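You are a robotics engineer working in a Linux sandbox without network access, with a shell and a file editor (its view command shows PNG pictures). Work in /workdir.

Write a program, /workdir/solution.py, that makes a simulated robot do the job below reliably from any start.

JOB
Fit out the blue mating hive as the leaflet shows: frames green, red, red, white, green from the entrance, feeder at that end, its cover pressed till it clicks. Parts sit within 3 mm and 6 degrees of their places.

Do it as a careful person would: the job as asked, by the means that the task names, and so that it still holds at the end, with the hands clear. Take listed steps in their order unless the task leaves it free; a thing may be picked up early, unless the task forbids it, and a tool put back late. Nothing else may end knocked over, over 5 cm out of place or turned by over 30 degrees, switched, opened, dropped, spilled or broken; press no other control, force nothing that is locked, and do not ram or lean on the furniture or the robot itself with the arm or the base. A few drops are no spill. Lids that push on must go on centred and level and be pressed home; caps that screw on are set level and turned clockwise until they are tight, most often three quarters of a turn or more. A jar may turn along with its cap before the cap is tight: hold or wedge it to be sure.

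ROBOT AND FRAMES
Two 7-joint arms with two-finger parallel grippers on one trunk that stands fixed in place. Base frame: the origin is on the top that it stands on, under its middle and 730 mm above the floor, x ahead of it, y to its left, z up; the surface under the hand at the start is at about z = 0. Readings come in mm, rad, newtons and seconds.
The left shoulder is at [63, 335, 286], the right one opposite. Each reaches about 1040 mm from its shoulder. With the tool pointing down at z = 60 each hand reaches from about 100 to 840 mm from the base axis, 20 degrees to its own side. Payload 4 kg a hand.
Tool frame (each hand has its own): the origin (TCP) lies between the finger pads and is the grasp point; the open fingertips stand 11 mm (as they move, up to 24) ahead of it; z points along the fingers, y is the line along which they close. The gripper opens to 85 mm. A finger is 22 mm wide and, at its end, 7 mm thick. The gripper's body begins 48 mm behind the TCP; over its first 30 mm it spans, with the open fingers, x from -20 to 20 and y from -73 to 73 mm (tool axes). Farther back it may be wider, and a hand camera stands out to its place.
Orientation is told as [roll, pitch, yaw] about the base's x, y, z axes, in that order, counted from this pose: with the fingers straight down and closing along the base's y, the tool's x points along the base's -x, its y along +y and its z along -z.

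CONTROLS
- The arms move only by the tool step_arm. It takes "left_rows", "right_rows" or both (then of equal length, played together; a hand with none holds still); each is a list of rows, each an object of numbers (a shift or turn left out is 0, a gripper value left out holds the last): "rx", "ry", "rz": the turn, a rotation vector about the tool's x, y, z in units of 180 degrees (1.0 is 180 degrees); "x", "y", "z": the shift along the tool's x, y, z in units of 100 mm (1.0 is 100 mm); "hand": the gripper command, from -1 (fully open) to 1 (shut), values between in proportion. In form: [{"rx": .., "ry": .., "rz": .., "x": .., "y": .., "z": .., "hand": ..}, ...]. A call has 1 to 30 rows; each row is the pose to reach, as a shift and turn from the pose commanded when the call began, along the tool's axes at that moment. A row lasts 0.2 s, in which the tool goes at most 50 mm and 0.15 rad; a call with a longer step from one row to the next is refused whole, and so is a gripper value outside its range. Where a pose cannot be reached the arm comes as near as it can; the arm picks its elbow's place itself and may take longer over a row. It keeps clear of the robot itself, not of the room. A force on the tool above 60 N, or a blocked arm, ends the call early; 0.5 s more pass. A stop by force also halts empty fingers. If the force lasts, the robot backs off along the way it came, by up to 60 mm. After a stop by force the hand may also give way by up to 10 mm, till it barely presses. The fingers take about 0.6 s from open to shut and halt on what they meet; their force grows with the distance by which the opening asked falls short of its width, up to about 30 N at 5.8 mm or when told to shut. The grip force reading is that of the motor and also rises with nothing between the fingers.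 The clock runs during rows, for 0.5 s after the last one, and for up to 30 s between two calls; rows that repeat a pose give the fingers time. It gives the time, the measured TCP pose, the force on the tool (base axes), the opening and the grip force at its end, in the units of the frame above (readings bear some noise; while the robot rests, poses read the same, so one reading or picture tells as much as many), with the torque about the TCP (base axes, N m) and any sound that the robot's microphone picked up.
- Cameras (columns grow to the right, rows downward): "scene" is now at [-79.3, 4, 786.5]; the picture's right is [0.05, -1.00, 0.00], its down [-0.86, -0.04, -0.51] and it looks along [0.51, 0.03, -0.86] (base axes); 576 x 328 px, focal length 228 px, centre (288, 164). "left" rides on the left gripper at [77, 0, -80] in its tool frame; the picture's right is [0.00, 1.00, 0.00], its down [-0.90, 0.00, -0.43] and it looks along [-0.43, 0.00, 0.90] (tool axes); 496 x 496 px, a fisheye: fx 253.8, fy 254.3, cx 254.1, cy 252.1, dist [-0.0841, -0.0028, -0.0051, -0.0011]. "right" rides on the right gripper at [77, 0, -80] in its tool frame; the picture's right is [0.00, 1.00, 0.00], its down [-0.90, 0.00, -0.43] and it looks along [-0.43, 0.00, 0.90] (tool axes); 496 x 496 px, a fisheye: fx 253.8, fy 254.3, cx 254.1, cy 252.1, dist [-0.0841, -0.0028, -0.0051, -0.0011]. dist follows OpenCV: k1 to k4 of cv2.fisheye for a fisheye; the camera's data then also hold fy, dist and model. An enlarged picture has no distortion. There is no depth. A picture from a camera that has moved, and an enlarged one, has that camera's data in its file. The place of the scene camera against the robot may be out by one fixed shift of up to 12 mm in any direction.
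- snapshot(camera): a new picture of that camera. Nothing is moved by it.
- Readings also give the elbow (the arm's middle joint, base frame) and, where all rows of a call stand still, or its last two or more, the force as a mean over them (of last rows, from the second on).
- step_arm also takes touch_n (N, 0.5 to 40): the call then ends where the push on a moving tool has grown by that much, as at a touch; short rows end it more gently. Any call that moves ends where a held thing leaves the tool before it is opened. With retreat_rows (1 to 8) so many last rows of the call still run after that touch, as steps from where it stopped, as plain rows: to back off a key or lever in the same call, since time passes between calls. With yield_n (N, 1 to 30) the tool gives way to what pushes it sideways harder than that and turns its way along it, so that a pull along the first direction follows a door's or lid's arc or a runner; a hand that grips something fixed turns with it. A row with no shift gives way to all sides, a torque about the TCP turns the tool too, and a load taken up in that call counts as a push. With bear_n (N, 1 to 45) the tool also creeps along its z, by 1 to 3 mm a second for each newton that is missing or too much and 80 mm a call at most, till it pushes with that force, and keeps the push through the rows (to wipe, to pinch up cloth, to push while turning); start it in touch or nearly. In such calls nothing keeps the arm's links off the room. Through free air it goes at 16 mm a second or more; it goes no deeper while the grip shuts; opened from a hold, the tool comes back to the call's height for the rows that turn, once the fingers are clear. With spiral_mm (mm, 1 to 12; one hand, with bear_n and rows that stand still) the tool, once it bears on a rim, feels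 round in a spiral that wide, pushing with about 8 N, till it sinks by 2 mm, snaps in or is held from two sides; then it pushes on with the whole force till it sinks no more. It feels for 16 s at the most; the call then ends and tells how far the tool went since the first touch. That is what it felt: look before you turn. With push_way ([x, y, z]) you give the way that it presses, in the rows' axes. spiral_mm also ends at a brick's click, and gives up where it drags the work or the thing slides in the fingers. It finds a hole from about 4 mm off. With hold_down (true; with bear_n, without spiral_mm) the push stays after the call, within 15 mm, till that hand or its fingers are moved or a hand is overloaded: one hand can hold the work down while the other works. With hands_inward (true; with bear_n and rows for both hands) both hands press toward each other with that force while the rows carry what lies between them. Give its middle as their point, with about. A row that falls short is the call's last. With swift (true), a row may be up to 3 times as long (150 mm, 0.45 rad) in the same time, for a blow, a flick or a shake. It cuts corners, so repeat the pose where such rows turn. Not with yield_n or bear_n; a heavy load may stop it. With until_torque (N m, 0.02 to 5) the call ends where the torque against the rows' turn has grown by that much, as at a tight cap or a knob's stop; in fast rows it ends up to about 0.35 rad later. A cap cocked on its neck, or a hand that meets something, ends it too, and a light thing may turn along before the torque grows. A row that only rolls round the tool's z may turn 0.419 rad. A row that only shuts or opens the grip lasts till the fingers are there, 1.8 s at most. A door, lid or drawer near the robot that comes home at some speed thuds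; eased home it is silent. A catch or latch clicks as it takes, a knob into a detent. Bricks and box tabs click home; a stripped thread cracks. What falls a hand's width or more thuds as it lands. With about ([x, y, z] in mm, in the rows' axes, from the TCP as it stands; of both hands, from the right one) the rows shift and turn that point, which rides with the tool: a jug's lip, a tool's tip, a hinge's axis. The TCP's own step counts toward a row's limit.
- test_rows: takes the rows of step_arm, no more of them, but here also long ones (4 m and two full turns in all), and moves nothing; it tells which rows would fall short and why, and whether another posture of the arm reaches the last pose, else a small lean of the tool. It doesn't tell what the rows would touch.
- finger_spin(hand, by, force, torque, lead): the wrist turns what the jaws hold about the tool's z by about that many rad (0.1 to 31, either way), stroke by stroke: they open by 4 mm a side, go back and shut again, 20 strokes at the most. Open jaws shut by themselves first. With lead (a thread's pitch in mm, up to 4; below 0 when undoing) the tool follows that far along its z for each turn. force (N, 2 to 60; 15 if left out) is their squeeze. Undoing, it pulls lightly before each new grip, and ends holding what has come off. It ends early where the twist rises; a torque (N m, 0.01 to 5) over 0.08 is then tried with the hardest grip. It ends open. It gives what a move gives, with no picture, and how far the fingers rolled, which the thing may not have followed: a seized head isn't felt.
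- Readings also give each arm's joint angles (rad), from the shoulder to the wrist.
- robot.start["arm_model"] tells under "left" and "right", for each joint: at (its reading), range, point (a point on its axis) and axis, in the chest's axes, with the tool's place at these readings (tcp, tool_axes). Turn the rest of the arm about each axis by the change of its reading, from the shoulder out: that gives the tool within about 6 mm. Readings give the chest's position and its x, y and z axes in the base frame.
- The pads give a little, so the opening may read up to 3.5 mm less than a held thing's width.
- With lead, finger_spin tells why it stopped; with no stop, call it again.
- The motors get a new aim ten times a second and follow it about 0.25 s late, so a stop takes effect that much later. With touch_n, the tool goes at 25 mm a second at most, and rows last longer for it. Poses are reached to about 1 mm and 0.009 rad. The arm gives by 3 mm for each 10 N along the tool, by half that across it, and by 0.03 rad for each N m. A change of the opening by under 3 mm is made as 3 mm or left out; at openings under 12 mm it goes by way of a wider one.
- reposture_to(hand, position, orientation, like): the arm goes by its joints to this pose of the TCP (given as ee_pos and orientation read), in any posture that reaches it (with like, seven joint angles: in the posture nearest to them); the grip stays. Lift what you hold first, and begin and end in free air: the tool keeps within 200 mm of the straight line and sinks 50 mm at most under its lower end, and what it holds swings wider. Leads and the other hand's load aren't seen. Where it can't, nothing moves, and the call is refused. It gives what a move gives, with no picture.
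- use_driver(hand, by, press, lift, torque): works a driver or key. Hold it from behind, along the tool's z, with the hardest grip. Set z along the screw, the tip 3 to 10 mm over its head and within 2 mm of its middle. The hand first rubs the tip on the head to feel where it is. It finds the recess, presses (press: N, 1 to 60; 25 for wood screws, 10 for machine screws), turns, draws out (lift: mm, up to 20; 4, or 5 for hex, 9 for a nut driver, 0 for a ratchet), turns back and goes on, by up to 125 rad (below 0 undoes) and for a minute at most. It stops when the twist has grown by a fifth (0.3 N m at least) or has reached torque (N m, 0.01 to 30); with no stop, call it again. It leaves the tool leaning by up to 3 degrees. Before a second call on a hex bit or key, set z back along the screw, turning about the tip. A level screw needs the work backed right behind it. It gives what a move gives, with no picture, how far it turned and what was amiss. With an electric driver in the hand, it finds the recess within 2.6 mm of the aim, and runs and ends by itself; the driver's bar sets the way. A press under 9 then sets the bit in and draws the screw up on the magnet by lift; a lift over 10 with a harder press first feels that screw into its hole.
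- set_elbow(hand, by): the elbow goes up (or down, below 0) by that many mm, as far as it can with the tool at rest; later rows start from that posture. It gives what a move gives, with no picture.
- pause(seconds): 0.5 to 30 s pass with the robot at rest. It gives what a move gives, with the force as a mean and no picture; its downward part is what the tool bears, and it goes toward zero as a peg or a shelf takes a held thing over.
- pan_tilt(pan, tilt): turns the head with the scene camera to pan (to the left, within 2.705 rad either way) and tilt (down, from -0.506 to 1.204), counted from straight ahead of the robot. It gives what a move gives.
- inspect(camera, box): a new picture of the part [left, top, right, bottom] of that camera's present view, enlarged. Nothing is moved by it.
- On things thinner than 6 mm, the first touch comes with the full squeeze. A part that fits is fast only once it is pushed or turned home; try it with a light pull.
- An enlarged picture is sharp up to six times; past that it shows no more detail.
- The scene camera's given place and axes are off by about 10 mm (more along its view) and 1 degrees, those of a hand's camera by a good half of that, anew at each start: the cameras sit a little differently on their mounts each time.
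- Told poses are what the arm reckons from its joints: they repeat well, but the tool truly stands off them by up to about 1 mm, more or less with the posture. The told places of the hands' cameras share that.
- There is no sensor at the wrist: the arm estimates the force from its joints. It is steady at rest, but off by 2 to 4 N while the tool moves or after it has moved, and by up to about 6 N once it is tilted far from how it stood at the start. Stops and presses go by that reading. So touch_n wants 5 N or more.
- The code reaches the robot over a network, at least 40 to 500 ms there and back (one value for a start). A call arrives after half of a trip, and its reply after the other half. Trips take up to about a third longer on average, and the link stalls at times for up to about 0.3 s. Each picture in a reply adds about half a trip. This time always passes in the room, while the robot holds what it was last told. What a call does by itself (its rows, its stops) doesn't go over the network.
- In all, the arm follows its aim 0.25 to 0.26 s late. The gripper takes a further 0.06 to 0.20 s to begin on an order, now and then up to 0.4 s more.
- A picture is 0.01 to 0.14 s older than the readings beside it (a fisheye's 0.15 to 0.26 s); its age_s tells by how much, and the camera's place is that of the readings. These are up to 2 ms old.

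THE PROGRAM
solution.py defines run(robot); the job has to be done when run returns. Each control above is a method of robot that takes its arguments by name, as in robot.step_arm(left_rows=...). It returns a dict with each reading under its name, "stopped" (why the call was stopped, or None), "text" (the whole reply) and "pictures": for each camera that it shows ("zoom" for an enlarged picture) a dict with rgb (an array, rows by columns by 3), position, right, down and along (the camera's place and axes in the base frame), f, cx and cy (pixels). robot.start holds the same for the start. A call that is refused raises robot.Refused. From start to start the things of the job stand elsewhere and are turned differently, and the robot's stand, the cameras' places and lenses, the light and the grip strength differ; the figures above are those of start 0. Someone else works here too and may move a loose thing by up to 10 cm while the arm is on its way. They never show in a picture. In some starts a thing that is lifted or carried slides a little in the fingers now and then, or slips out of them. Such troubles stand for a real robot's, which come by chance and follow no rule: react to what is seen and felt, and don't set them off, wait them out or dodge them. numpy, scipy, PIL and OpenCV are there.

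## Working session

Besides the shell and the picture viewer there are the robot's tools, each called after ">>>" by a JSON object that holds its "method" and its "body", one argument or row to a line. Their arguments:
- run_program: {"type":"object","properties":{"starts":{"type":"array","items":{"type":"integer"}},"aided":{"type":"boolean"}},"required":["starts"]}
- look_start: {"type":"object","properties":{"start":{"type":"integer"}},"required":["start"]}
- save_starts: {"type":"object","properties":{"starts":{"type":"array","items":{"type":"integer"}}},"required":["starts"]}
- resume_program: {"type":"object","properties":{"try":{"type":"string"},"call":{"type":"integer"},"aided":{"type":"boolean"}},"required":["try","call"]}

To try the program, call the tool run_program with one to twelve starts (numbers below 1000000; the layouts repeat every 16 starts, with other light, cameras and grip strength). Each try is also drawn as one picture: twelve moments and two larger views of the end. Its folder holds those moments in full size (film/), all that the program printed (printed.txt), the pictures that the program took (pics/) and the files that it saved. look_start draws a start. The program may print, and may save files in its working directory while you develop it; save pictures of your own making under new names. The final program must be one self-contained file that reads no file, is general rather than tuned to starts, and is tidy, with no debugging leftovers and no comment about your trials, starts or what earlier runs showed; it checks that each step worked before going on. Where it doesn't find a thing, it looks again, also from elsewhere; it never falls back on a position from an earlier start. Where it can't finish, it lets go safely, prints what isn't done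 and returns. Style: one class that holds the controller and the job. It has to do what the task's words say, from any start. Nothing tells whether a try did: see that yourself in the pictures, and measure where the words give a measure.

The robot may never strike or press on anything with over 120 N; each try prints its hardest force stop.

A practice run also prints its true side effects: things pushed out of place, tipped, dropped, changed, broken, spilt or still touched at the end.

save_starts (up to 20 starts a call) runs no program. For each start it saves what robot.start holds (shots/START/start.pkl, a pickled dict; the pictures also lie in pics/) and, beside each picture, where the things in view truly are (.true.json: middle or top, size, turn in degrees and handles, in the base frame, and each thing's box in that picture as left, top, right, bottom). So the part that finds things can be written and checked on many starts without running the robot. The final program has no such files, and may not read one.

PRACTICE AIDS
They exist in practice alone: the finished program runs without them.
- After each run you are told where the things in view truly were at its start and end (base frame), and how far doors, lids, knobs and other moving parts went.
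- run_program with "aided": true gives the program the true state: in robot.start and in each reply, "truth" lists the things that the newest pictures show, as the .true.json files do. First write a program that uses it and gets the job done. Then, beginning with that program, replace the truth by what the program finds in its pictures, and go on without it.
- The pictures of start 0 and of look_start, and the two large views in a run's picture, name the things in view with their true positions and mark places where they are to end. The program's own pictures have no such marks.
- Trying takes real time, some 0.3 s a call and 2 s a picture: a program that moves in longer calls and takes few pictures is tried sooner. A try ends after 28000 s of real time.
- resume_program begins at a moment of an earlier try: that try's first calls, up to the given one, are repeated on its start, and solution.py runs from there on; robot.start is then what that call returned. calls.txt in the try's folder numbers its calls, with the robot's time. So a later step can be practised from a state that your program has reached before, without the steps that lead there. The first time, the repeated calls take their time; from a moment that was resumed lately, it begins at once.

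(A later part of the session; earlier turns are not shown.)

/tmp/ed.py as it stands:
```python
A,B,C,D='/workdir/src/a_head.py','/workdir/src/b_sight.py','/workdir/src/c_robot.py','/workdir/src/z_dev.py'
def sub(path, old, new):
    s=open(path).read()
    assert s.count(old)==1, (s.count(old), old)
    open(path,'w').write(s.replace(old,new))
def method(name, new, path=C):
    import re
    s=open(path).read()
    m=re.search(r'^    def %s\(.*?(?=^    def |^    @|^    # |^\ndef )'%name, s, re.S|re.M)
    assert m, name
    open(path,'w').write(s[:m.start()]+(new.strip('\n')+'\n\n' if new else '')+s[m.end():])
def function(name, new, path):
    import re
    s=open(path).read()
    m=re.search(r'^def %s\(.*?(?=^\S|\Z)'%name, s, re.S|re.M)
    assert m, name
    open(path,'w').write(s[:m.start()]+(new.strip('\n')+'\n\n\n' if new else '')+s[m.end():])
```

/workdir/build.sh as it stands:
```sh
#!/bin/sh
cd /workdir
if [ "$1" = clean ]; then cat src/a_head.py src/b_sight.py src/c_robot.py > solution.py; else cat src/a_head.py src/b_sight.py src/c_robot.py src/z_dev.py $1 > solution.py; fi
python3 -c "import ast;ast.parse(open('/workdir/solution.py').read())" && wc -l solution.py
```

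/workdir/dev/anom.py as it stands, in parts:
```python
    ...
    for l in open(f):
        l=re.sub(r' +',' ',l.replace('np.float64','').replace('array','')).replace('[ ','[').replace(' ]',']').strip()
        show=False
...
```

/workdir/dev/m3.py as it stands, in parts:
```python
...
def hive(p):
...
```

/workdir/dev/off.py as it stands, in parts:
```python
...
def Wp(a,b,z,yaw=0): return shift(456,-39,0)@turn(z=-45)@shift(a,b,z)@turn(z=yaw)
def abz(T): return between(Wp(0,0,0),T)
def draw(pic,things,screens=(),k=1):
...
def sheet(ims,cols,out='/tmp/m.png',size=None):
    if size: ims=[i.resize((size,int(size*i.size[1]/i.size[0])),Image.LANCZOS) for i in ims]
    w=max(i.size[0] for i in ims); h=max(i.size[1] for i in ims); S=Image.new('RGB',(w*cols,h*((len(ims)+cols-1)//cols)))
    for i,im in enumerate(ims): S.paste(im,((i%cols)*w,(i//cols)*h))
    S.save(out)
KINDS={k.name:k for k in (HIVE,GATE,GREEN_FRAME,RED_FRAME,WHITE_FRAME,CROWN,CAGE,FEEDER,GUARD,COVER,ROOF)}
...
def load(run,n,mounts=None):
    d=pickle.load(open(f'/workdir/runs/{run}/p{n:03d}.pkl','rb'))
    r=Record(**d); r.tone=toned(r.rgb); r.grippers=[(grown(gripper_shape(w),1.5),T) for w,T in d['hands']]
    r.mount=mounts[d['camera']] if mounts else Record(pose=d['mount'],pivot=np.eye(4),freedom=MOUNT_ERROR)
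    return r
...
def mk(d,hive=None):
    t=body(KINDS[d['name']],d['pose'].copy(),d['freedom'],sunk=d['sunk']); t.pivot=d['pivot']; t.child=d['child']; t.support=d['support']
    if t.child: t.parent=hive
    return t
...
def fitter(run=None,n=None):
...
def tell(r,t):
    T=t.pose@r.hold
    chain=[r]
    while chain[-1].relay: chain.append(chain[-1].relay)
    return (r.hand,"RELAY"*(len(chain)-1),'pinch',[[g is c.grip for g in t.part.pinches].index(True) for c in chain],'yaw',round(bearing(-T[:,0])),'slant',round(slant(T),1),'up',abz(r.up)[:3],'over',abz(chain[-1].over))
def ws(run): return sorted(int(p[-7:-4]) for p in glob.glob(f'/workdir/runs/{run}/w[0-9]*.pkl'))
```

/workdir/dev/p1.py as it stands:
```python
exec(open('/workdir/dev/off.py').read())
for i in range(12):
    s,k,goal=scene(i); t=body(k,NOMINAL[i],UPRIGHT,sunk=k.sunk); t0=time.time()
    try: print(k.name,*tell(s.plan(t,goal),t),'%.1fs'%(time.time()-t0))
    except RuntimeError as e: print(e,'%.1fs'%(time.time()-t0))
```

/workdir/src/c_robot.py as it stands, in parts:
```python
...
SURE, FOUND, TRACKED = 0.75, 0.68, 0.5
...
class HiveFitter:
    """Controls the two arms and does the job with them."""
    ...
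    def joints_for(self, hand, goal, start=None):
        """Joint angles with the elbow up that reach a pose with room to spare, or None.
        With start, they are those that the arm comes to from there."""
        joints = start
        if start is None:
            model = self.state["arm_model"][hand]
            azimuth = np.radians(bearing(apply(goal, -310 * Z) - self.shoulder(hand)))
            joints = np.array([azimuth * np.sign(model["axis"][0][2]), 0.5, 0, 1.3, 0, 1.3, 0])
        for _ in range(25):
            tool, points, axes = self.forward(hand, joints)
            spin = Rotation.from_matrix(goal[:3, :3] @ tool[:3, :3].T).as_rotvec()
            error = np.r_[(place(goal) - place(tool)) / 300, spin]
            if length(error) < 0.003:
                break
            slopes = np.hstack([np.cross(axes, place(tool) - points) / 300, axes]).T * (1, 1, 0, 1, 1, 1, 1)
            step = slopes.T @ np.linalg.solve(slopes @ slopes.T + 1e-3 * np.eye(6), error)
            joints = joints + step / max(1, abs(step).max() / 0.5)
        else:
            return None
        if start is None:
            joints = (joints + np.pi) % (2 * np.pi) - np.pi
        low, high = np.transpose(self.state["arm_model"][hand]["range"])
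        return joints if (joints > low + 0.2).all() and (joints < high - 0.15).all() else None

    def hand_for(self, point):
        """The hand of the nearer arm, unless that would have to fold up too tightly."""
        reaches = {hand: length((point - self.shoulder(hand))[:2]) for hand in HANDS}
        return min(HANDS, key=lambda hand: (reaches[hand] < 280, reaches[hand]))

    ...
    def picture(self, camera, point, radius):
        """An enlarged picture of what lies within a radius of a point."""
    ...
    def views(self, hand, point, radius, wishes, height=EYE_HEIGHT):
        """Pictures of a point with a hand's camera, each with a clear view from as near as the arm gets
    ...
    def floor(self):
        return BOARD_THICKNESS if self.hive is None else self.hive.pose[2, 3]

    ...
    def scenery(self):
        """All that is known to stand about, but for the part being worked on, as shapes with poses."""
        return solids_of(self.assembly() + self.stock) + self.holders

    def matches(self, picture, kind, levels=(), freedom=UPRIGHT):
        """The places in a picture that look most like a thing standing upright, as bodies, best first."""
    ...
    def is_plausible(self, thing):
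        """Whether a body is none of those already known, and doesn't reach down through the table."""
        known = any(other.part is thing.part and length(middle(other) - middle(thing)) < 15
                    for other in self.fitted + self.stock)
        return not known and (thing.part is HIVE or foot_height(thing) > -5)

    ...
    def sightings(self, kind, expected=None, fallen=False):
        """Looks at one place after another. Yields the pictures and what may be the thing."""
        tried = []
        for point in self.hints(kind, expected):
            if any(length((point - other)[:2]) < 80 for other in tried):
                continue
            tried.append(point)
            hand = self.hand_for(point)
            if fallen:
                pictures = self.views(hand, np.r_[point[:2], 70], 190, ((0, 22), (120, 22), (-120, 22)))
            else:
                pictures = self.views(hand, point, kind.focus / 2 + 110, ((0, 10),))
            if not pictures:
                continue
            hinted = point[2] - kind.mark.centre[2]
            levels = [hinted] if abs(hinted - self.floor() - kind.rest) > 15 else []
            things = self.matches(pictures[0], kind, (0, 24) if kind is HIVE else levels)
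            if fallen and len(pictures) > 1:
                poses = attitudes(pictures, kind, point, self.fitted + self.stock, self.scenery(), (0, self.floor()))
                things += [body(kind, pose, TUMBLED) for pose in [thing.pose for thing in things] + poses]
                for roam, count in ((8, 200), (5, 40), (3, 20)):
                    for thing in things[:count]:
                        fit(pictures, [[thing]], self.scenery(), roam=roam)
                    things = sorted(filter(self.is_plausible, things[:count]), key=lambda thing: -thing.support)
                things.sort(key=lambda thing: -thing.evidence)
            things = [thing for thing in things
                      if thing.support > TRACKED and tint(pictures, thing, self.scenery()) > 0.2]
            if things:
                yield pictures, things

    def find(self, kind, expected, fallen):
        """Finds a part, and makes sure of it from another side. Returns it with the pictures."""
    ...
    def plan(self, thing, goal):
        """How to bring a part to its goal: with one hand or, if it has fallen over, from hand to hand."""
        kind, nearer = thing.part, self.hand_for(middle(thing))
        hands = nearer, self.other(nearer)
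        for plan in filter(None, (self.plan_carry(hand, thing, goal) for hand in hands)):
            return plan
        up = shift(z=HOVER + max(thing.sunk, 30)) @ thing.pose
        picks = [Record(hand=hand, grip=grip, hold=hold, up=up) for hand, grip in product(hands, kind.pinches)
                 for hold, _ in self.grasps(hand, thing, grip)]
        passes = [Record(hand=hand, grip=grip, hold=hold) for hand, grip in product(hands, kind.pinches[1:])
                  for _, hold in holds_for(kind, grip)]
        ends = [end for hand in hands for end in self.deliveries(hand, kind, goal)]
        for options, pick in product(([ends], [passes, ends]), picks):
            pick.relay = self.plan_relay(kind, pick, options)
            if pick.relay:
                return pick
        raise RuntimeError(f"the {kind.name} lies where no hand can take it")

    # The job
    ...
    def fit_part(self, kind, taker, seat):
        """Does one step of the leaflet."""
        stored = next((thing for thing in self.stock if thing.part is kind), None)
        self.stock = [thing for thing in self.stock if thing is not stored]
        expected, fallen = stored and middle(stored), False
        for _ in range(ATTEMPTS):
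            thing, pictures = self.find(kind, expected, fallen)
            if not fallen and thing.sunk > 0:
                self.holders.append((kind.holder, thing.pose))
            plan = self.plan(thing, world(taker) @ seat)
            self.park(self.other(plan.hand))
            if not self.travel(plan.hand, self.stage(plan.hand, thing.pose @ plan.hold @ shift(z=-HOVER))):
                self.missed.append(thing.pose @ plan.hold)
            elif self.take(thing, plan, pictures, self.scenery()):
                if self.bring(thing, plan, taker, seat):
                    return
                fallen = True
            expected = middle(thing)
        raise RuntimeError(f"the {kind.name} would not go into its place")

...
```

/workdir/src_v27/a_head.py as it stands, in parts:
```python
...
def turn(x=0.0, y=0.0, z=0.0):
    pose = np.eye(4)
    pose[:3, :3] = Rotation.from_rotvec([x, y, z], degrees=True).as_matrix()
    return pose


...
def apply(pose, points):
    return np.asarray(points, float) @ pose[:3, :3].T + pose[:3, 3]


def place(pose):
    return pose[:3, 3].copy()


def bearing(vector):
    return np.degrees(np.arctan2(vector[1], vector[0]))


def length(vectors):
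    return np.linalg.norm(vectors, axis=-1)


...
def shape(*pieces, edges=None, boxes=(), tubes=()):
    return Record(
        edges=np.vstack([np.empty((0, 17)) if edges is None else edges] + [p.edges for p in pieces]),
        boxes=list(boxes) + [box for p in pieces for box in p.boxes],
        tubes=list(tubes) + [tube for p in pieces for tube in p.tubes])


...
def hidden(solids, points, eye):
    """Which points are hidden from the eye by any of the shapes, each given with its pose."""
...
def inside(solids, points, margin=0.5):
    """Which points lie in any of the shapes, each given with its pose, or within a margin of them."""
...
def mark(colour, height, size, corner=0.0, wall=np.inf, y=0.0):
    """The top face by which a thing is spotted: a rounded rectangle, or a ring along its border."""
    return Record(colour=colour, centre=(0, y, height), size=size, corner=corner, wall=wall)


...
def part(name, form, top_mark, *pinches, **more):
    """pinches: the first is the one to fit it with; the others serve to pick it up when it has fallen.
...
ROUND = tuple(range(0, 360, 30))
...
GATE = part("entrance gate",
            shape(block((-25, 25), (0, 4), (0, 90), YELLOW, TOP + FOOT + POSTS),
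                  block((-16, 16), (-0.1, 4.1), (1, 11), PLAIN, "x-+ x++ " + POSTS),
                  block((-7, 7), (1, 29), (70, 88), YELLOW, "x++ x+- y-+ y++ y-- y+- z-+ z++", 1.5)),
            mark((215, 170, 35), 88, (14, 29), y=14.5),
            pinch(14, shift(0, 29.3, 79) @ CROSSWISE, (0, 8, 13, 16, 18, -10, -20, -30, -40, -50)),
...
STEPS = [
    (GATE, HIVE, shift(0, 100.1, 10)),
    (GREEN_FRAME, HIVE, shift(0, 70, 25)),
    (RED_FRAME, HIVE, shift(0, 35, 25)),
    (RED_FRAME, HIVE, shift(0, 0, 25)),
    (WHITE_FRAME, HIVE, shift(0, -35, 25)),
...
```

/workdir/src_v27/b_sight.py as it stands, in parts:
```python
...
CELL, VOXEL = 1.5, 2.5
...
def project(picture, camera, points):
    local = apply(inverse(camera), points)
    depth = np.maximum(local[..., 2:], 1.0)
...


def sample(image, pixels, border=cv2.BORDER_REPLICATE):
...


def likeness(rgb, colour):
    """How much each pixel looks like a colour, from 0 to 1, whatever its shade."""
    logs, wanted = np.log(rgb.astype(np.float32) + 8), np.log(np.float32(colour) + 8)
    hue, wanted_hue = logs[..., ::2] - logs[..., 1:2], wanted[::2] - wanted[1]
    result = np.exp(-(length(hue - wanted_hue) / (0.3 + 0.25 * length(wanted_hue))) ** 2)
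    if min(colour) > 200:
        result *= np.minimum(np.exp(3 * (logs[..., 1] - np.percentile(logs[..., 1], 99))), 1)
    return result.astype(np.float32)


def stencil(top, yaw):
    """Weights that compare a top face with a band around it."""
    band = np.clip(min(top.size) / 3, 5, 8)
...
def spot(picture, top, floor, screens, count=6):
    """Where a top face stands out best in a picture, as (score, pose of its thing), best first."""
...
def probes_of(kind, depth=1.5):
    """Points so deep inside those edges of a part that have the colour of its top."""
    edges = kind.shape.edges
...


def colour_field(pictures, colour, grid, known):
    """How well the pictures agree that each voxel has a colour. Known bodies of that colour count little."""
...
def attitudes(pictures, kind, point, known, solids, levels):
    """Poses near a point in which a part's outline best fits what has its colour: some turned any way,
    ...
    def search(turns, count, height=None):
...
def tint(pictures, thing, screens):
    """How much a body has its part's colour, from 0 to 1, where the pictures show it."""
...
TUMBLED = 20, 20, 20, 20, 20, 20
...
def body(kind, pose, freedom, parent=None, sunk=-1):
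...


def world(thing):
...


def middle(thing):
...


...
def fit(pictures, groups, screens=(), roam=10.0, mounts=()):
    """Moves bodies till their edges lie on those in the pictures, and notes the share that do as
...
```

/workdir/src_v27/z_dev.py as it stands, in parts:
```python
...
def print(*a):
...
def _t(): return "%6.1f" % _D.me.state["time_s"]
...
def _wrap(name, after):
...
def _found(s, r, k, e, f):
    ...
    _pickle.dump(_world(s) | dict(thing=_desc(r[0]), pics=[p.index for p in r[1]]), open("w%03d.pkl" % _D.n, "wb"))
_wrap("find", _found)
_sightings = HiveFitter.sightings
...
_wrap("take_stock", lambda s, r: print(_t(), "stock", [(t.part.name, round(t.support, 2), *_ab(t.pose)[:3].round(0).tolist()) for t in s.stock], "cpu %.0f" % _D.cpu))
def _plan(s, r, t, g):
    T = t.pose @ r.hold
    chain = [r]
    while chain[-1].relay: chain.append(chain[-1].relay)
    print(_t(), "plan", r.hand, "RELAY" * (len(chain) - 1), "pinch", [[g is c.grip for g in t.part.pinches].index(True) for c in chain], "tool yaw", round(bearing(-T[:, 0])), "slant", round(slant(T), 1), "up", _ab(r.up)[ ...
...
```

View /tmp/m.png

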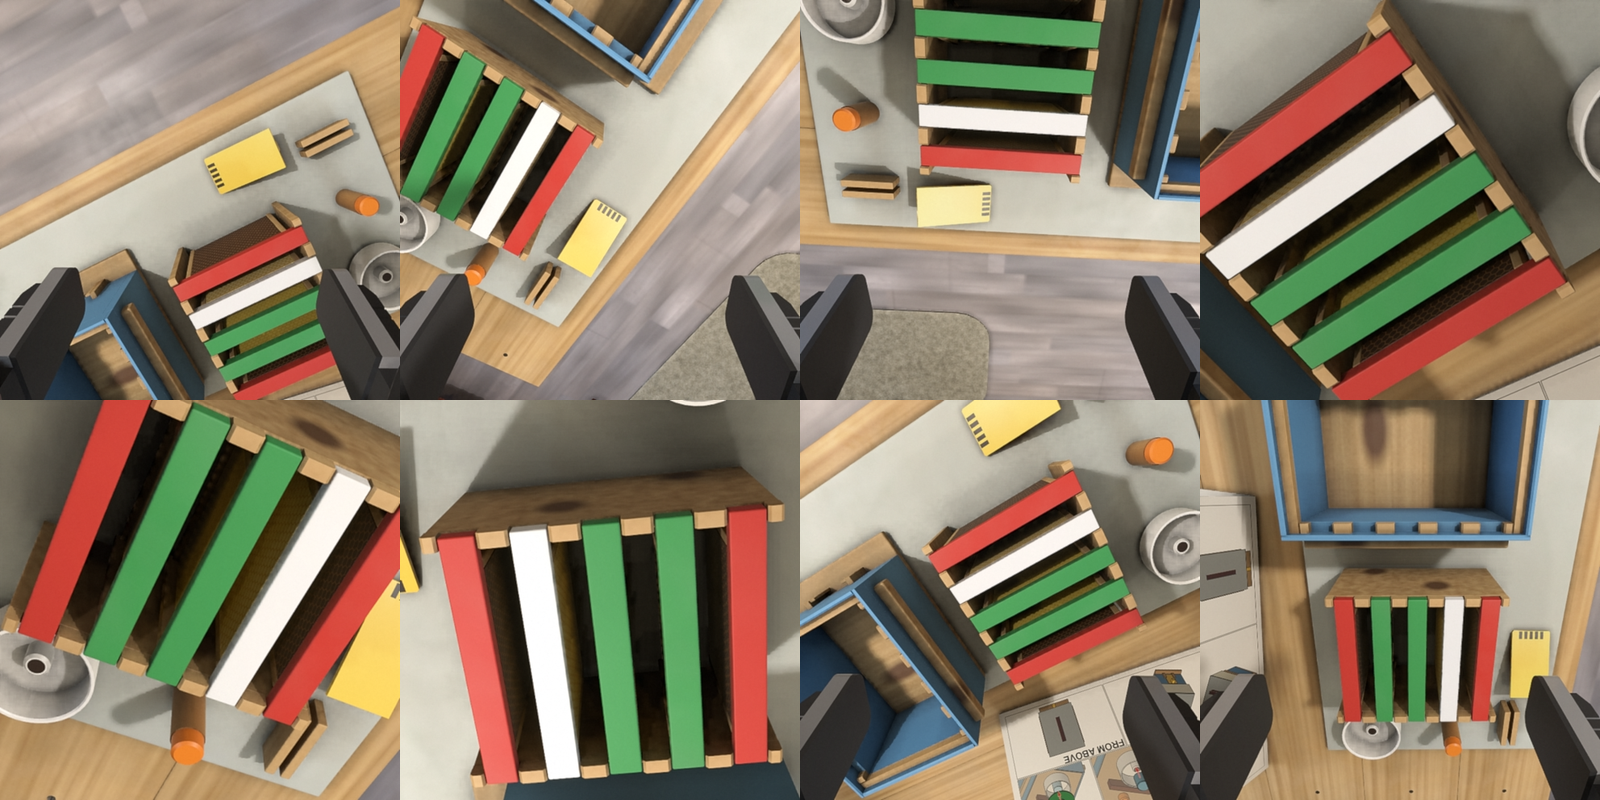

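```bash
cd /workdir && cat > /tmp/v.py <<'E'
exec(open('/workdir/dev/off.py').read())
def px(p,u,v):
    h=p.rgb.shape[0]; x,y=int(u/400*h),int(v/400*h); return p.rgb[y-2:y+3,x-2:x+3].reshape(-1,3).mean(0)
def hue(c): l=np.log(np.float32(c)+8); return l[::2]-l[1]
r='031_start44'
for n,pts in ((85,dict(gate=(250,160),table=(250,105),cage=(366,207),board=(150,220),rack=(290,212))),(89,dict(gate=(150,205),table=(200,245),cage=(48,118),green=(200,30),red=(200,160)))):
    p=load(r,n)
    for k,(u,v) in pts.items():
        c=px(p,u,v); print(n,k,c.round(),hue(c),'%.2f'%likeness(c[None,None],GATE.mark.colour).item())
print('wanted',hue(GATE.mark.colour))
# top faces of found parts in many runs
out={}
for d in sorted(glob.glob('runs/02[67]_*')):
    r=d.split('/')[-1]
    for n in ws(r):
        w=pickle.load(open(f'{d}/w{n:03d}.pkl','rb')); t=mk(w['thing']); p=load(r,w['pics'][0])
        off={'feeder':(38.5,0,0),'feeder cover':(25,0,0)}.get(t.part.name,(0,0,0))
        u=project(p,p.pose@p.mount.pose,apply(t.pose,np.add(t.part.mark.centre,off)))[0].astype(int)
        if t.pose[2,2]>.99 and (u>1).all() and (u<p.rgb.shape[0]-2).all():
            c=p.rgb[u[1]-1:u[1]+2,u[0]-1:u[0]+2].reshape(-1,3).mean(0); out.setdefault(t.part.name,[]).append((likeness(c[None,None],t.part.mark.colour).item(),c.round().astype(int).tolist()))
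for k,v in out.items():
    v.sort(); print(k,KINDS[k].mark.colour,['%.2f %s'%x for x in v[:3]],'median %.2f %s'%v[len(v)//2])
E
python3 /tmp/v.py
```

```text
85 gate [245. 212. 100.] [ 0.14 -0.71] 0.31
85 table [213. 173. 120.] [ 0.2  -0.34] 0.07
85 cage [236. 135.  50.] [ 0.54 -0.89] 0.42
85 board [203. 199. 184.] [ 0.02 -0.08] 0.01
85 rack [136. 113.  81.] [ 0.17 -0.3 ] 0.06
89 gate [249. 237. 175.] [ 0.05 -0.29] 0.05
89 table [219. 177. 125.] [ 0.2  -0.33] 0.07
89 cage [238. 136.  52.] [ 0.54 -0.88] 0.41
89 green [ 83. 158.  91.] [-0.6  -0.52] 0.03
89 red [219.  85.  75.] [ 0.89 -0.11] 0.01
wanted [ 0.23 -1.42]
entrance gate (215, 170, 35) ['0.46 [248, 213, 87]', '0.58 [217, 183, 67]', '0.59 [254, 229, 83]'] median 0.75 [222, 187, 59]
green frame (70, 150, 70) ['0.73 [69, 108, 53]', '0.79 [68, 111, 53]', '0.81 [72, 137, 81]'] median 0.88 [70, 128, 68]
red frame (210, 60, 50) ['0.81 [201, 76, 70]', '0.82 [225, 87, 76]', '0.82 [147, 55, 49]'] median 0.88 [199, 71, 59]
white frame (240, 240, 235) ['0.52 [211, 174, 143]', '0.88 [248, 232, 207]', '0.91 [212, 200, 181]'] median 0.99 [216, 216, 205]
crown board (110, 45, 32) ['0.73 [120, 68, 53]', '0.74 [100, 56, 44]', '0.75 [111, 62, 49]'] median 0.80 [82, 44, 32]
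queen cage (235, 120, 45) ['0.80 [255, 157, 76]', '0.86 [224, 131, 61]', '0.88 [189, 105, 48]'] median 0.95 [241, 138, 58]
feeder (235, 232, 225) ['0.39 [194, 153, 119]', '0.86 [200, 185, 161]', '0.89 [206, 192, 170]'] median 0.98 [253, 242, 226]
bee guard (130, 180, 205) ['0.71 [206, 230, 236]', '0.75 [171, 197, 201]', '0.76 [176, 203, 208]'] median 0.84 [152, 183, 189]
feeder cover (70, 150, 70) ['0.53 [119, 180, 118]', '0.60 [105, 161, 98]', '0.60 [112, 176, 111]'] median 0.69 [86, 144, 89]
roof (110, 45, 32) ['0.78 [72, 38, 29]', '0.79 [98, 53, 39]', '0.81 [100, 53, 41]'] median 0.86 [99, 50, 38]
```

```bash
cd /workdir && cat dev/t4.py | head -50; cat > /tmp/v.py <<'E'
exec(open('/workdir/dev/off.py').read())
r='031_start44'; s=fitter(r,107); ps=[load(r,n) for n in (85,87,89)]; pt=place(Wp(233.5,103.2,70))
corner = np.array([pt[0] - 180, pt[1] - 180, -5]); grid = corner + VOXEL * np.moveaxis(np.indices((144, 144, 104)), 0, -1)
f=colour_field(ps,GATE.mark.colour,grid,s.stock); c=f-gaussian_filter(f,4)
v=np.argwhere(c>0.01); v=v[~inside(s.scenery(),corner+VOXEL*v,6)]; o=c[tuple(v.T)].astype(float)**4
near=length((corner+VOXEL*v)-[754,-163,25])<55
print(len(v),c.max(),o[near].sum()/o.sum(),f[tuple(v[near].T)].max(),f[tuple(v[~near].T)].max())
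poses=attitudes(ps,GATE,pt,s.stock,s.scenery(),(0,s.floor()))
th=[body(GATE,p,TUMBLED) for p in poses]
for t in th: fit(ps,[[t]],s.scenery(),roam=8)
for t in sorted(th,key=lambda t:-t.support)[:8]: print('%.2f %d'%(t.support,t.evidence),abz(t.pose),'tint %.2f'%tint(ps,t,s.scenery()),s.is_plausible(t))
sheet([Image.fromarray((255*likeness(p.rgb,GATE.mark.colour)).astype(np.uint8)).convert('RGB') for p in ps],3,size=400)
E
python3 /tmp/v.py
```

```text
exec(open('/workdir/dev/off.py').read())
import re
cases=[('018_start26',205,(60,62,64)),('018_start26',205,(79,81,83)),('018_start26',205,(104,106,108)),('018_start30',105,(73,75,77)),('018_start30',105,(85,87,89)),('018_start25',169,(61,63))]
skip={('018_start25',67),('018_start26',70),('018_start26',89),('016_start26',131),('016_start27',64)}
for d in sorted(glob.glob('/workdir/runs/01[68]*')+glob.glob('/workdir/runs/02[12]*')):
    r=d.split('/')[-1]; last=None
    for l in open(d+'/log.txt'):
        if ' sighting' in l: last=eval(re.search(r'\[[\d, ]+\]',l).group())
        if 'FOUND' in l and 'fallen' in l:
            n=int(l.split('#')[1].split()[0]); w=pickle.load(open(f'{d}/w{n:03d}.pkl','rb'))
            if (r,n) not in skip and w['thing']['pose'][2,2]<.95: cases.append((r,n,tuple(last)))
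cases.insert(0,('022_start32',529,(598,600,602)))
for i,(run,w,ns) in enumerate(cases):
    if i%2!=int(sys.argv[1]): continue
    s=fitter(run,w); ps=[load(run,n) for n in ns]
    if ns[0]==598:
        s=fitter(run,[x for x in ws(run) if x<598][-1]); s.thing.pose=np.load('/tmp/crown.npy')
    k=s.thing.part; s.views=lambda *a: ps; s.hints=lambda k,e: [ps[0].point]
    def err(t):
        P=np.array([[0,0,0],[0,0,60.]]) if k.twins==ROUND else k.shape.edges[:,:3]
        return min(length(apply(t.pose@turn(z=a),P)-apply(s.thing.pose,P)).max() for a in k.twins)
    t0=time.time(); th=next(s.sightings(k,None,True),(0,[]))[1]; e=[err(t) for t in th]
    print(run,ns,k.name,'first good',next((j for j,x in enumerate(e) if x<8),None),'good',sum(x<8 for x in e),'of',len(e),[(round(float(t.support),2),int(t.evidence),round(x)) for t,x in list(zip(th,e))[:2]],'%.0fs'%(time.time()-t0),flush=True)
39039 0.25312042 0.17943064076722143 0.23821484 0.23873971
0.92 343 [251.14 123.43  18.79 -54.2   55.99 -76.7 ] tint 0.20 True
0.92 348 [251.14 123.42  18.85 -54.13  55.8  -76.93] tint 0.19 True
0.77 212 [336.04 122.46  48.82 -82.47 -84.13  57.38] tint 0.13 False
0.71 33 [196.93 -63.56  19.95  -5.33  95.    -6.34] tint 0.13 False
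0.69 22 [298.85 -74.87  23.3  -27.07 -90.05  26.3 ] tint 0.05 True
0.69 203 [252.55 123.5   14.93  55.76  53.94  77.83] tint 0.19 True
0.68 198 [252.55 123.53  14.86  55.92  54.05  77.8 ] tint 0.19 True
0.68 195 [252.54 123.54  14.84  56.08  54.11  77.84] tint 0.19 True
```

View /tmp/m.png

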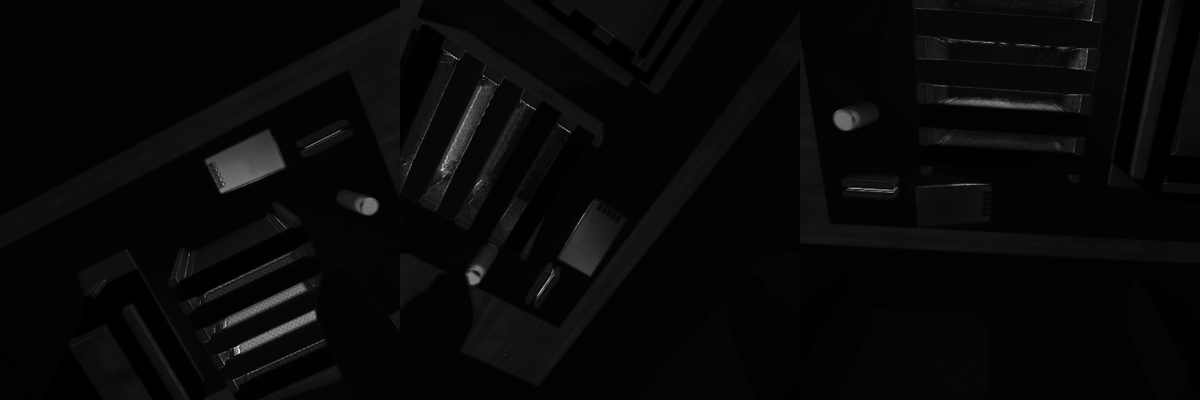

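```bash
cd /workdir && cat > /tmp/v.py <<'E'
exec(open('/workdir/dev/off.py').read())
import re
out={}
for d in sorted(glob.glob('runs/02[12679]_*')+glob.glob('runs/03[01]_*')):
    r=d.split('/')[-1]
    if not glob.glob(d+'/log.txt'): continue
    for l in open(d+'/log.txt'):
        if 'FOUND' in l and 'fallen' in l:
            n=int(l.split('#')[1].split()[0]); s=fitter(r,n); t=s.thing
            ev=int(re.search(r'ev (-?\d+)',l).group(1))
            each=[tint([p],t,s.scenery()) for p in s.pics]
            out.setdefault(t.part.name,[]).append((ev,len(s.pics),round(float(t.support),2),round(float(tint(s.pics[:3],t,s.scenery())),2),round(float(max(each[:3])),2),round(float(tint(s.pics,t,s.scenery())),2),r[:3]+r[-2:]))
for k,v in out.items(): print(k,len(v),'low ev',sorted(v)[:2],'low tint',sorted(v,key=lambda x:x[3])[:2])
E
python3 /tmp/v.py
```

```text
entrance gate 15 low ev [(65, 6, 0.69, 0.41, 0.43, 0.43, '03144'), (268, 4, 0.89, 0.75, 0.81, 0.72, '02125')] low tint [(394, 6, 0.88, 0.29, 0.42, 0.48, '03141'), (653, 6, 0.83, 0.31, 0.52, 0.49, '02125')]
queen cage 15 low ev [(189, 6, 0.8, 0.87, 0.91, 0.93, '03137'), (198, 6, 0.85, 0.79, 0.94, 0.8, '02129')] low tint [(251, 6, 0.84, 0.73, 0.92, 0.75, '02129'), (253, 6, 0.8, 0.73, 0.94, 0.76, '02129')]
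green frame 17 low ev [(162, 6, 0.72, 0.53, 0.59, 0.59, '02647'), (415, 6, 0.9, 0.85, 0.88, 0.87, '02224')] low tint [(562, 6, 0.83, 0.37, 0.43, 0.52, '02947'), (559, 6, 0.82, 0.39, 0.52, 0.52, '03047')]
red frame 17 low ev [(356, 6, 0.79, 0.86, 0.89, 0.89, '02232'), (417, 6, 0.88, 0.93, 0.96, 0.94, '03138')] low tint [(491, 6, 0.93, 0.81, 0.87, 0.84, '02750'), (454, 6, 0.85, 0.83, 0.89, 0.84, '03141')]
crown board 5 low ev [(1272, 6, 0.95, 0.59, 0.71, 0.63, '02642'), (1275, 6, 0.96, 0.85, 0.93, 0.85, '02227')] low tint [(1272, 6, 0.95, 0.59, 0.71, 0.63, '02642'), (1278, 6, 0.95, 0.66, 0.73, 0.67, '02750')]
feeder 5 low ev [(956, 6, 0.97, 0.98, 1.0, 0.97, '02224'), (1041, 6, 0.98, 0.63, 0.65, 0.72, '02641')] low tint [(1041, 6, 0.98, 0.63, 0.65, 0.72, '02641'), (956, 6, 0.97, 0.98, 1.0, 0.97, '02224')]
bee guard 4 low ev [(107, 6, 0.91, 0.8, 0.8, 0.79, '02227'), (352, 6, 0.93, 0.83, 0.84, 0.85, '02233')] low tint [(365, 6, 0.96, 0.74, 0.75, 0.74, '02227'), (107, 6, 0.91, 0.8, 0.8, 0.79, '02227')]
feeder cover 5 low ev [(745, 6, 0.92, 0.86, 0.9, 0.88, '02750'), (751, 6, 0.92, 0.9, 0.94, 0.93, '02646')] low tint [(780, 6, 0.94, 0.86, 0.88, 0.89, '02224'), (745, 6, 0.92, 0.86, 0.9, 0.88, '02750')]
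roof 3 low ev [(1003, 6, 0.93, 0.7, 0.72, 0.69, '02224'), (1080, 6, 0.96, 0.63, 0.67, 0.63, '02227')] low tint [(1080, 6, 0.96, 0.63, 0.67, 0.63, '02227'), (1003, 6, 0.93, 0.7, 0.72, 0.69, '02224')]
white frame 10 low ev [(328, 6, 0.74, 0.99, 1.0, 0.97, '03141'), (338, 6, 0.77, 0.97, 0.98, 0.97, '02640')] low tint [(731, 6, 0.88, 0.86, 0.97, 0.8, '03137'), (338, 6, 0.77, 0.97, 0.98, 0.97, '02640')]
```

```bash
cd /workdir && cat > /tmp/e1.py <<'E'
exec(open('/tmp/ed.py').read())
function('tint','''
def tint(picture, thing, screens):
    """How much a body has its part's colour, from 0 to 1, where a picture shows it."""
    points, camera = apply(world(thing), probes_of(thing.part)), picture.pose @ picture.mount.pose
    shows = ~hidden(picture.grippers + screens, points, place(camera))
    pixels = project(picture, camera, points[None])[0]
    looks = sample(likeness(picture.rgb, thing.part.mark.colour), pixels, cv2.BORDER_CONSTANT)[0, shows]
    return np.percentile(np.r_[looks, 0, 0], 70)
''',B)
sub(C,'''            things = [thing for thing in things
                      if thing.support > TRACKED and tint(pictures, thing, self.scenery()) > 0.2]
''','''            things = [thing for thing in things if thing.support > TRACKED
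                      and any(tint(picture, thing, self.scenery()) > 0.2 for picture in pictures)]
''')
E
python3 /tmp/e1.py; for r in 027_start47 027_start51 027_start55 027_start57 031_start36 031_start37 031_start43; do grep -m3 -A2 "stock" runs/$r/log.txt | sed 's/np.float64//g; s/  */ /g' | cut -c1-75 | tr '\n' '|'; echo; done; cat > /tmp/v.py <<'E'
exec(open('/workdir/dev/off.py').read())
ims=[]
for r in ('031_start44','027_start47','027_start51','027_start57'):
    s=fitter(r,ws(r)[0]); p=load(r,37)
    print(r,[('%.2f'%sc,abz(T)[[0,1,5]].round().tolist()) for sc,T in spot(p,GATE.mark,s.floor(),[])][:3],[('%.2f'%t.support,abz(t.pose)[[0,1,5]].round().tolist()) for t in s.matches(p,GATE)][:2])
    ims.append(draw(p,[s.thing]))
sheet(ims,4,size=400)
E
python3 /tmp/v.py
```

```text
 127.1 stock [('green frame', (0.97), 239.0, -30.0, 20.0), ('red frame', (0| 160.0 views right [192.92 -42.24 104.16] [37] | 169.5 views right [382.92 116.33 102.26] [39] |
 126.9 stock [('green frame', (0.95), 238.0, -65.0, 21.0), ('red frame', (0| 160.5 views right [231.62 -40.83 99.35] [37] | 170.1 views right [384.47 116.64 102.52] [39] |
 128.7 stock [('green frame', (0.97), 239.0, -30.0, 19.0), ('red frame', (0| 161.7 views right [234.78 -41.23 100.13] [37] | 171.6 views right [382.65 115.63 102.31] [39] |
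 117.3 stock [('green frame', (0.96), 239.0, -31.0, 20.0), ('red frame', (0| 150.0 views right [203.84 -41.69 102.44] [37] | 159.3 views right [382.33 113.42 104.06] [39] |
 115.2 stock [('green frame', (0.95), 239.0, -30.0, 20.0), ('red frame', (0| 148.6 views right [203.82 -43.75 103.4 ] [37] | 155.8 views right [389.13 121.28 109.44] [39] |
 128.0 stock [('green frame', (0.98), 239.0, -65.0, 20.0), ('red frame', (0| 161.1 views right [208.17 -39.42 98.08] [37] | 170.8 views right [382.9 116. 102.18] [39] |
 118.9 stock [('green frame', (0.95), 239.0, -30.0, 19.0), ('red frame', (0| 151.7 views right [205.66 -40.88 100.19] [37] | 160.2 views right [396.83 125.05 103.9 ] [39] |
031_start44 [('0.51', [244.0, -9.0, 90.0]), ('0.46', [284.0, -9.0, 90.0]), ('0.43', [265.0, -9.0, 90.0])] [('0.36', [311.0, -11.0, 82.0]), ('0.46', [389.0, 64.0, -0.0])]
027_start47 [('0.30', [379.0, 19.0, 90.0]), ('0.11', [272.0, -51.0, 90.0]), ('0.10', [234.0, -51.0, 90.0])] [('0.40', [318.0, -84.0, 98.0]), ('0.34', [288.0, -47.0, -93.0])]
027_start51 [('0.25', [380.0, 19.0, 90.0]), ('0.08', [184.0, -50.0, 90.0]), ('0.07', [234.0, -53.0, 90.0])] [('0.44', [173.0, -45.0, -90.0]), ('0.27', [389.0, 16.0, 90.0])]
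027_start57 [('0.26', [378.0, 18.0, 90.0]), ('0.11', [254.0, -53.0, 90.0]), ('0.10', [232.0, -53.0, 90.0])] [('0.29', [395.0, 14.0, 79.0]), ('0.18', [367.0, 20.0, -85.0])]
```

View /tmp/m.png

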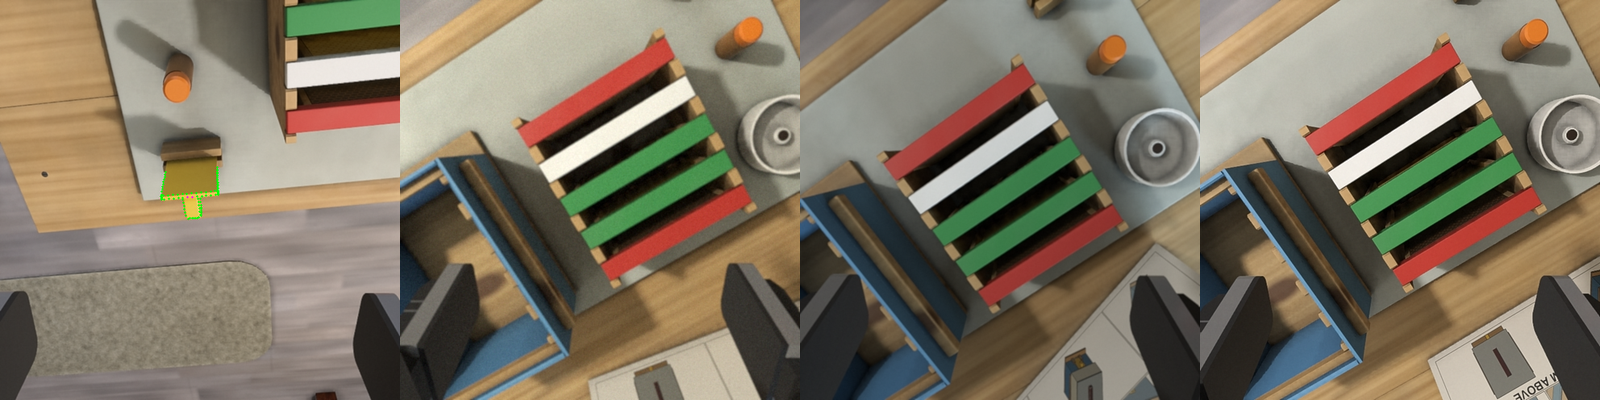

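```bash
cd /workdir && cat > /tmp/v.py <<'E'
exec(open('/workdir/dev/off.py').read())
old=likeness
def new(rgb, colour):
    logs, wanted = np.log(rgb.astype(np.float32) + 8), np.log(np.float32(colour) + 8)
    hue, wanted_hue = logs[..., ::2] - logs[..., 1:2], wanted[::2] - wanted[1]
    glare = np.clip(rgb.max(-1, keepdims=True) / 20 - 11.5, 0, 1)
    miss = np.minimum(length(hue - wanted_hue), length(hue * (1 + glare) - wanted_hue))
    result = np.exp(-(miss / (0.3 + 0.25 * length(wanted_hue))) ** 2)
    if min(colour) > 200:
        result *= np.minimum(np.exp(3 * (logs[..., 1] - np.percentile(logs[..., 1], 99))), 1)
    return result.astype(np.float32)
out={}
for d in sorted(glob.glob('runs/02[67]_*'))+['runs/031_start44']:
    r=d.split('/')[-1]
    for n in ws(r):
        w=pickle.load(open(f'{d}/w{n:03d}.pkl','rb')); t=mk(w['thing'])
        if len(w['pics'])!=2 or 'frame' in t.part.name: continue
        for i in w['pics']+([37] if r[-2:]=='44' and t.part is GATE else []):
            p=load(r,i); p.radius=t.part.focus/2+110 if i!=w['pics'][1] else p.radius; row=[]
            for likeness in (old,new):
                f=spot(p,t.part.mark,t.pose[2,3],[],14); k=next((j for j,(sc,T) in enumerate(f) if length(place(T)-middle(t))<12),99)
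                row+= [k, round(float(f[k][0]),2) if k<99 else 0]
            out.setdefault(t.part.name,[]).append((*row,r[-2:],i))
for k,v in out.items():
    a=np.array([x[:4] for x in v]); print(k,len(v),'rank>2 old/new',(a[:,0]>2).sum(),(a[:,2]>2).sum(),'score',a[:,1].mean().round(2),a[:,3].mean().round(2),[x for x in v if x[0]>2 or x[2]>2][:8])
E
time python3 /tmp/v.py
```

```text
entrance gate 50 rank>2 old/new 14 11 score 0.38 0.44 [(3, 0.32, 2, 0.32, '36', 37), (3, 0.39, 3, 0.4, '37', 39), (3, 0.4, 3, 0.4, '39', 37), (3, 0.29, 3, 0.29, '40', 39), (2, 0.38, 4, 0.37, '41', 37), (3, 0.37, 1, 0.53, '42', 37), (99, 0, 99, 0, '44', 37), (3, 0.39, 1, 0.55, '47', 37)]
crown board 52 rank>2 old/new 0 0 score 0.45 0.45 []
queen cage 48 rank>2 old/new 0 0 score 0.71 0.72 []
feeder 46 rank>2 old/new 0 0 score 0.64 0.64 []
bee guard 48 rank>2 old/new 7 6 score 0.42 0.43 [(3, 0.42, 3, 0.42, '36', 396), (3, 0.41, 3, 0.41, '43', 456), (3, 0.36, 2, 0.42, '44', 408), (3, 0.41, 3, 0.41, '45', 398), (3, 0.41, 3, 0.41, '48', 394), (3, 0.38, 3, 0.39, '50', 438), (4, 0.31, 3, 0.37, '58', 388)]
feeder cover 50 rank>2 old/new 0 0 score 0.75 0.75 []
roof 46 rank>2 old/new 0 0 score 0.55 0.55 []
real	1m7.326s
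user	1m4.320s
sys	0m0.611s
```

```bash
cd /workdir && cat > /tmp/e1.py <<'E'
exec(open('/tmp/ed.py').read())
function('likeness','''
def likeness(rgb, colour):
    """How much each pixel looks like a colour, from 0 to 1, whatever its shade. Glare may have paled it."""
    logs, wanted = np.log(rgb.astype(np.float32) + 8), np.log(np.float32(colour) + 8)
    hue, wanted_hue = logs[..., ::2] - logs[..., 1:2], wanted[::2] - wanted[1]
    glare = np.clip((rgb.max(-1, keepdims=True) - 230.0) / 20, 0, 1)
    miss = np.minimum(length(hue - wanted_hue), length(hue * (1 + glare) - wanted_hue))
    result = np.exp(-(miss / (0.3 + 0.25 * length(wanted_hue))) ** 2)
    if min(colour) > 200:
        result *= np.minimum(np.exp(3 * (logs[..., 1] - np.percentile(logs[..., 1], 99))), 1)
    return result.astype(np.float32)
''',B)
method('find','''
    def finds(self, kind, expected, fallen):
        """Looks for a part, and makes sure of it from other sides. Yields it with the pictures."""
        for fallen in (False, True)[fallen:]:
            for pictures, things in self.sightings(kind, expected, fallen):
                point = middle(things[0])
                wishes = ((60, 34), (180, 34), (-60, 34)) if fallen else ((90, 22),)
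                pictures += self.views(self.hand_for(point), point, kind.focus, wishes)
                things = [thing for thing in things if length(middle(thing) - point) < 100]
                for thing in things:
                    fit(pictures, [[thing]], self.scenery(), roam=5)
                thing = max(filter(self.is_plausible, things), key=lambda thing: thing.evidence, default=None)
                if thing is not None and thing.support > FOUND and thing.evidence > 90 * fallen:
                    if kind.twins == ROUND and abs(thing.pose[2, 2]) < 0.98:
                        thing.pose = thing.pose @ turn(z=bearing(thing.pose[2]))
                    if thing.sunk > 0 and not fallen:
                        self.holders.append((kind.holder, thing.pose))
                    yield thing, pictures
''')
sub(C,'''"""How to bring a part to its goal: with one hand or, if it has fallen over, from hand to hand."""''',
'''"""How to bring a part to its goal, with one hand or, if it has fallen over, from hand to hand; or None."""''')
sub(C,'''        raise RuntimeError(f"the {kind.name} lies where no hand can take it")
''','''        return None
''')
sub(C,'''            thing, pictures = self.find(kind, expected, fallen)
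            if not fallen and thing.sunk > 0:
                self.holders.append((kind.holder, thing.pose))
            plan = self.plan(thing, world(taker) @ seat)
''','''            for thing, pictures in self.finds(kind, expected, fallen):
                plan = self.plan(thing, world(taker) @ seat)
                if plan:
                    break
            else:
                raise RuntimeError(f"the {kind.name} was not found where a hand can take it")
''')
sub(D,'''_wrap("find", _found)''','''_finds = HiveFitter.finds
def _finds1(s, k, e, f):
    for r in _finds(s, k, e, f):
        _found(s, r, k, e, f); yield r
HiveFitter.finds = _finds1''')
sub(D,'''def _plan(s, r, t, g):
''','''def _plan(s, r, t, g):
    if r is None: return print(_t(), "NOTE no plan")
''')
E
python3 /tmp/e1.py; ./build.sh; sed -i "s/^cases.insert(0,('022_start32'.*/&\nif len(sys.argv)>2: cases=cases[:0]/" dev/t4.py; ls /tmp/crown.npy; (python3 dev/t4.py 0 > /tmp/t40 2>&1 & python3 dev/t4.py 1 > /tmp/t41 2>&1; wait); cat /tmp/t40 /tmp/t41 | grep -c "first good 0"; cat /tmp/t40 /tmp/t41 | grep -v "first good 0"
```

```text
1647 solution.py
/tmp/crown.npy
Still running in the background as job /tmp/bash_jobs.1000/f31af9197239 (pid 10768).
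```

```bash
cd /workdir && cat /tmp/bash_jobs.1000/f31af9197239/stdout /tmp/bash_jobs.1000/f31af9197239/stderr | cut -c1-170; cat /tmp/t40 /tmp/t41 | wc -l; cat > /tmp/v.py <<'E'
exec(open('/workdir/dev/off.py').read())
r='031_start44'; s=fitter(r,107); ps=[load(r,n) for n in (85,87,89)]
s.views=lambda *a: ps; s.hints=lambda k,e:[ps[0].point]
th=next(s.sightings(GATE,None,True))[1]
for t in th[:3]: print('%.2f %d'%(t.support,t.evidence),abz(t.pose))
print(tell(s.plan(th[0],s.hive.pose@STEPS[0][2]),th[0])[:8])
E
python3 /tmp/v.py
```

```text
1647 solution.py
/tmp/crown.npy
46
022_start27 (652, 654, 656) bee guard first good None good 0 of 18 [(0.89, 49, 93), (0.89, 37, 93)] 21s
018_start30 (85, 87, 89) entrance gate first good None good 0 of 1 [(0.6, 48, 104)] 28s
018_start26 (259, 261, 263) entrance gate first good None good 0 of 8 [(0.67, 66, 103), (0.77, 17, 166)] 26s
49
0.92 348 [251.15 123.43  18.82 -54.14  55.89 -76.81]
0.92 345 [251.15 123.43  18.82 -54.18  55.87 -76.87]
0.92 343 [251.15 123.43  18.81 -54.17  55.88 -76.84]
('right', 'RELAY', 'pinch', [1, 0], 'yaw', 134, 'slant', np.float64(19.1))
```

```bash
cd /workdir && cp -r src src_v32 && ./build.sh clean && awk 'length>120' solution.py | wc -l && python3 - <<'E'
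import ast,re
src=open('/workdir/solution.py').read(); tree=ast.parse(src)
names=[n.name for n in ast.walk(tree) if isinstance(n,(ast.FunctionDef,ast.ClassDef))]+[t.id for n in tree.body if isinstance(n,ast.Assign) for x in n.targets for t in ast.walk(x) if isinstance(t,ast.Name)]+[a.asname or a.name for n in tree.body if isinstance(n,(ast.Import,ast.ImportFrom)) for a in n.names]
print('unused',[n for n in names if len(re.findall(r'\b'+n+r'\b',src))<2])
print('classes',[n.name for n in tree.body if isinstance(n,ast.ClassDef)])
print([l.strip() for l in src.splitlines() if re.search(r'print\(|open\(|pickle|truth|sleep|\btrial|debug',l)])
E
python3 dev/p1.py | cut -c1-70; md5sum solution.py
```

```text
1544 solution.py
0
unused ['run', '__init__']
classes ['HiveFitter']
['print("The hive is fitted out.")', 'print(f"Stopped, as {trouble}. Not fitted: {missing}.")']
entrance gate right  pinch [0] yaw -135 slant 16.0 up [350.58  98.96  
green frame right  pinch [0] yaw -45 slant 0.0 up [240. -65. 162.] ove
red frame right  pinch [0] yaw -45 slant 0.0 up [ 240. -100.  162.] ov
red frame right  pinch [0] yaw -45 slant 0.0 up [240.  40. 162.] over 
white frame right  pinch [0] yaw -45 slant 0.0 up [240.   5. 162.] ove
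green frame right  pinch [0] yaw -45 slant 0.0 up [240. -30. 162.] ove
crown board left  pinch [0] yaw 135 slant 0.0 up [-164.75  -50.1   162
queen cage right  pinch [0] yaw -135 slant 0.0 up [352.24   6.56 162. 
feeder right  pinch [0] yaw -135 slant 0.0 up [395.  -90.3 182. ] over
bee guard left  pinch [0] yaw -135 slant 0.0 up [-109.7  115.   192. ]
feeder cover left  pinch [0] yaw -135 slant 0.0 up [-204.6  115.1  195
roof right  pinch [0] yaw -135 slant 0.0 up [-365.   -40.2  212. ] ove
4aa121724db5584ca8bb66bdf34f17de  solution.py
```

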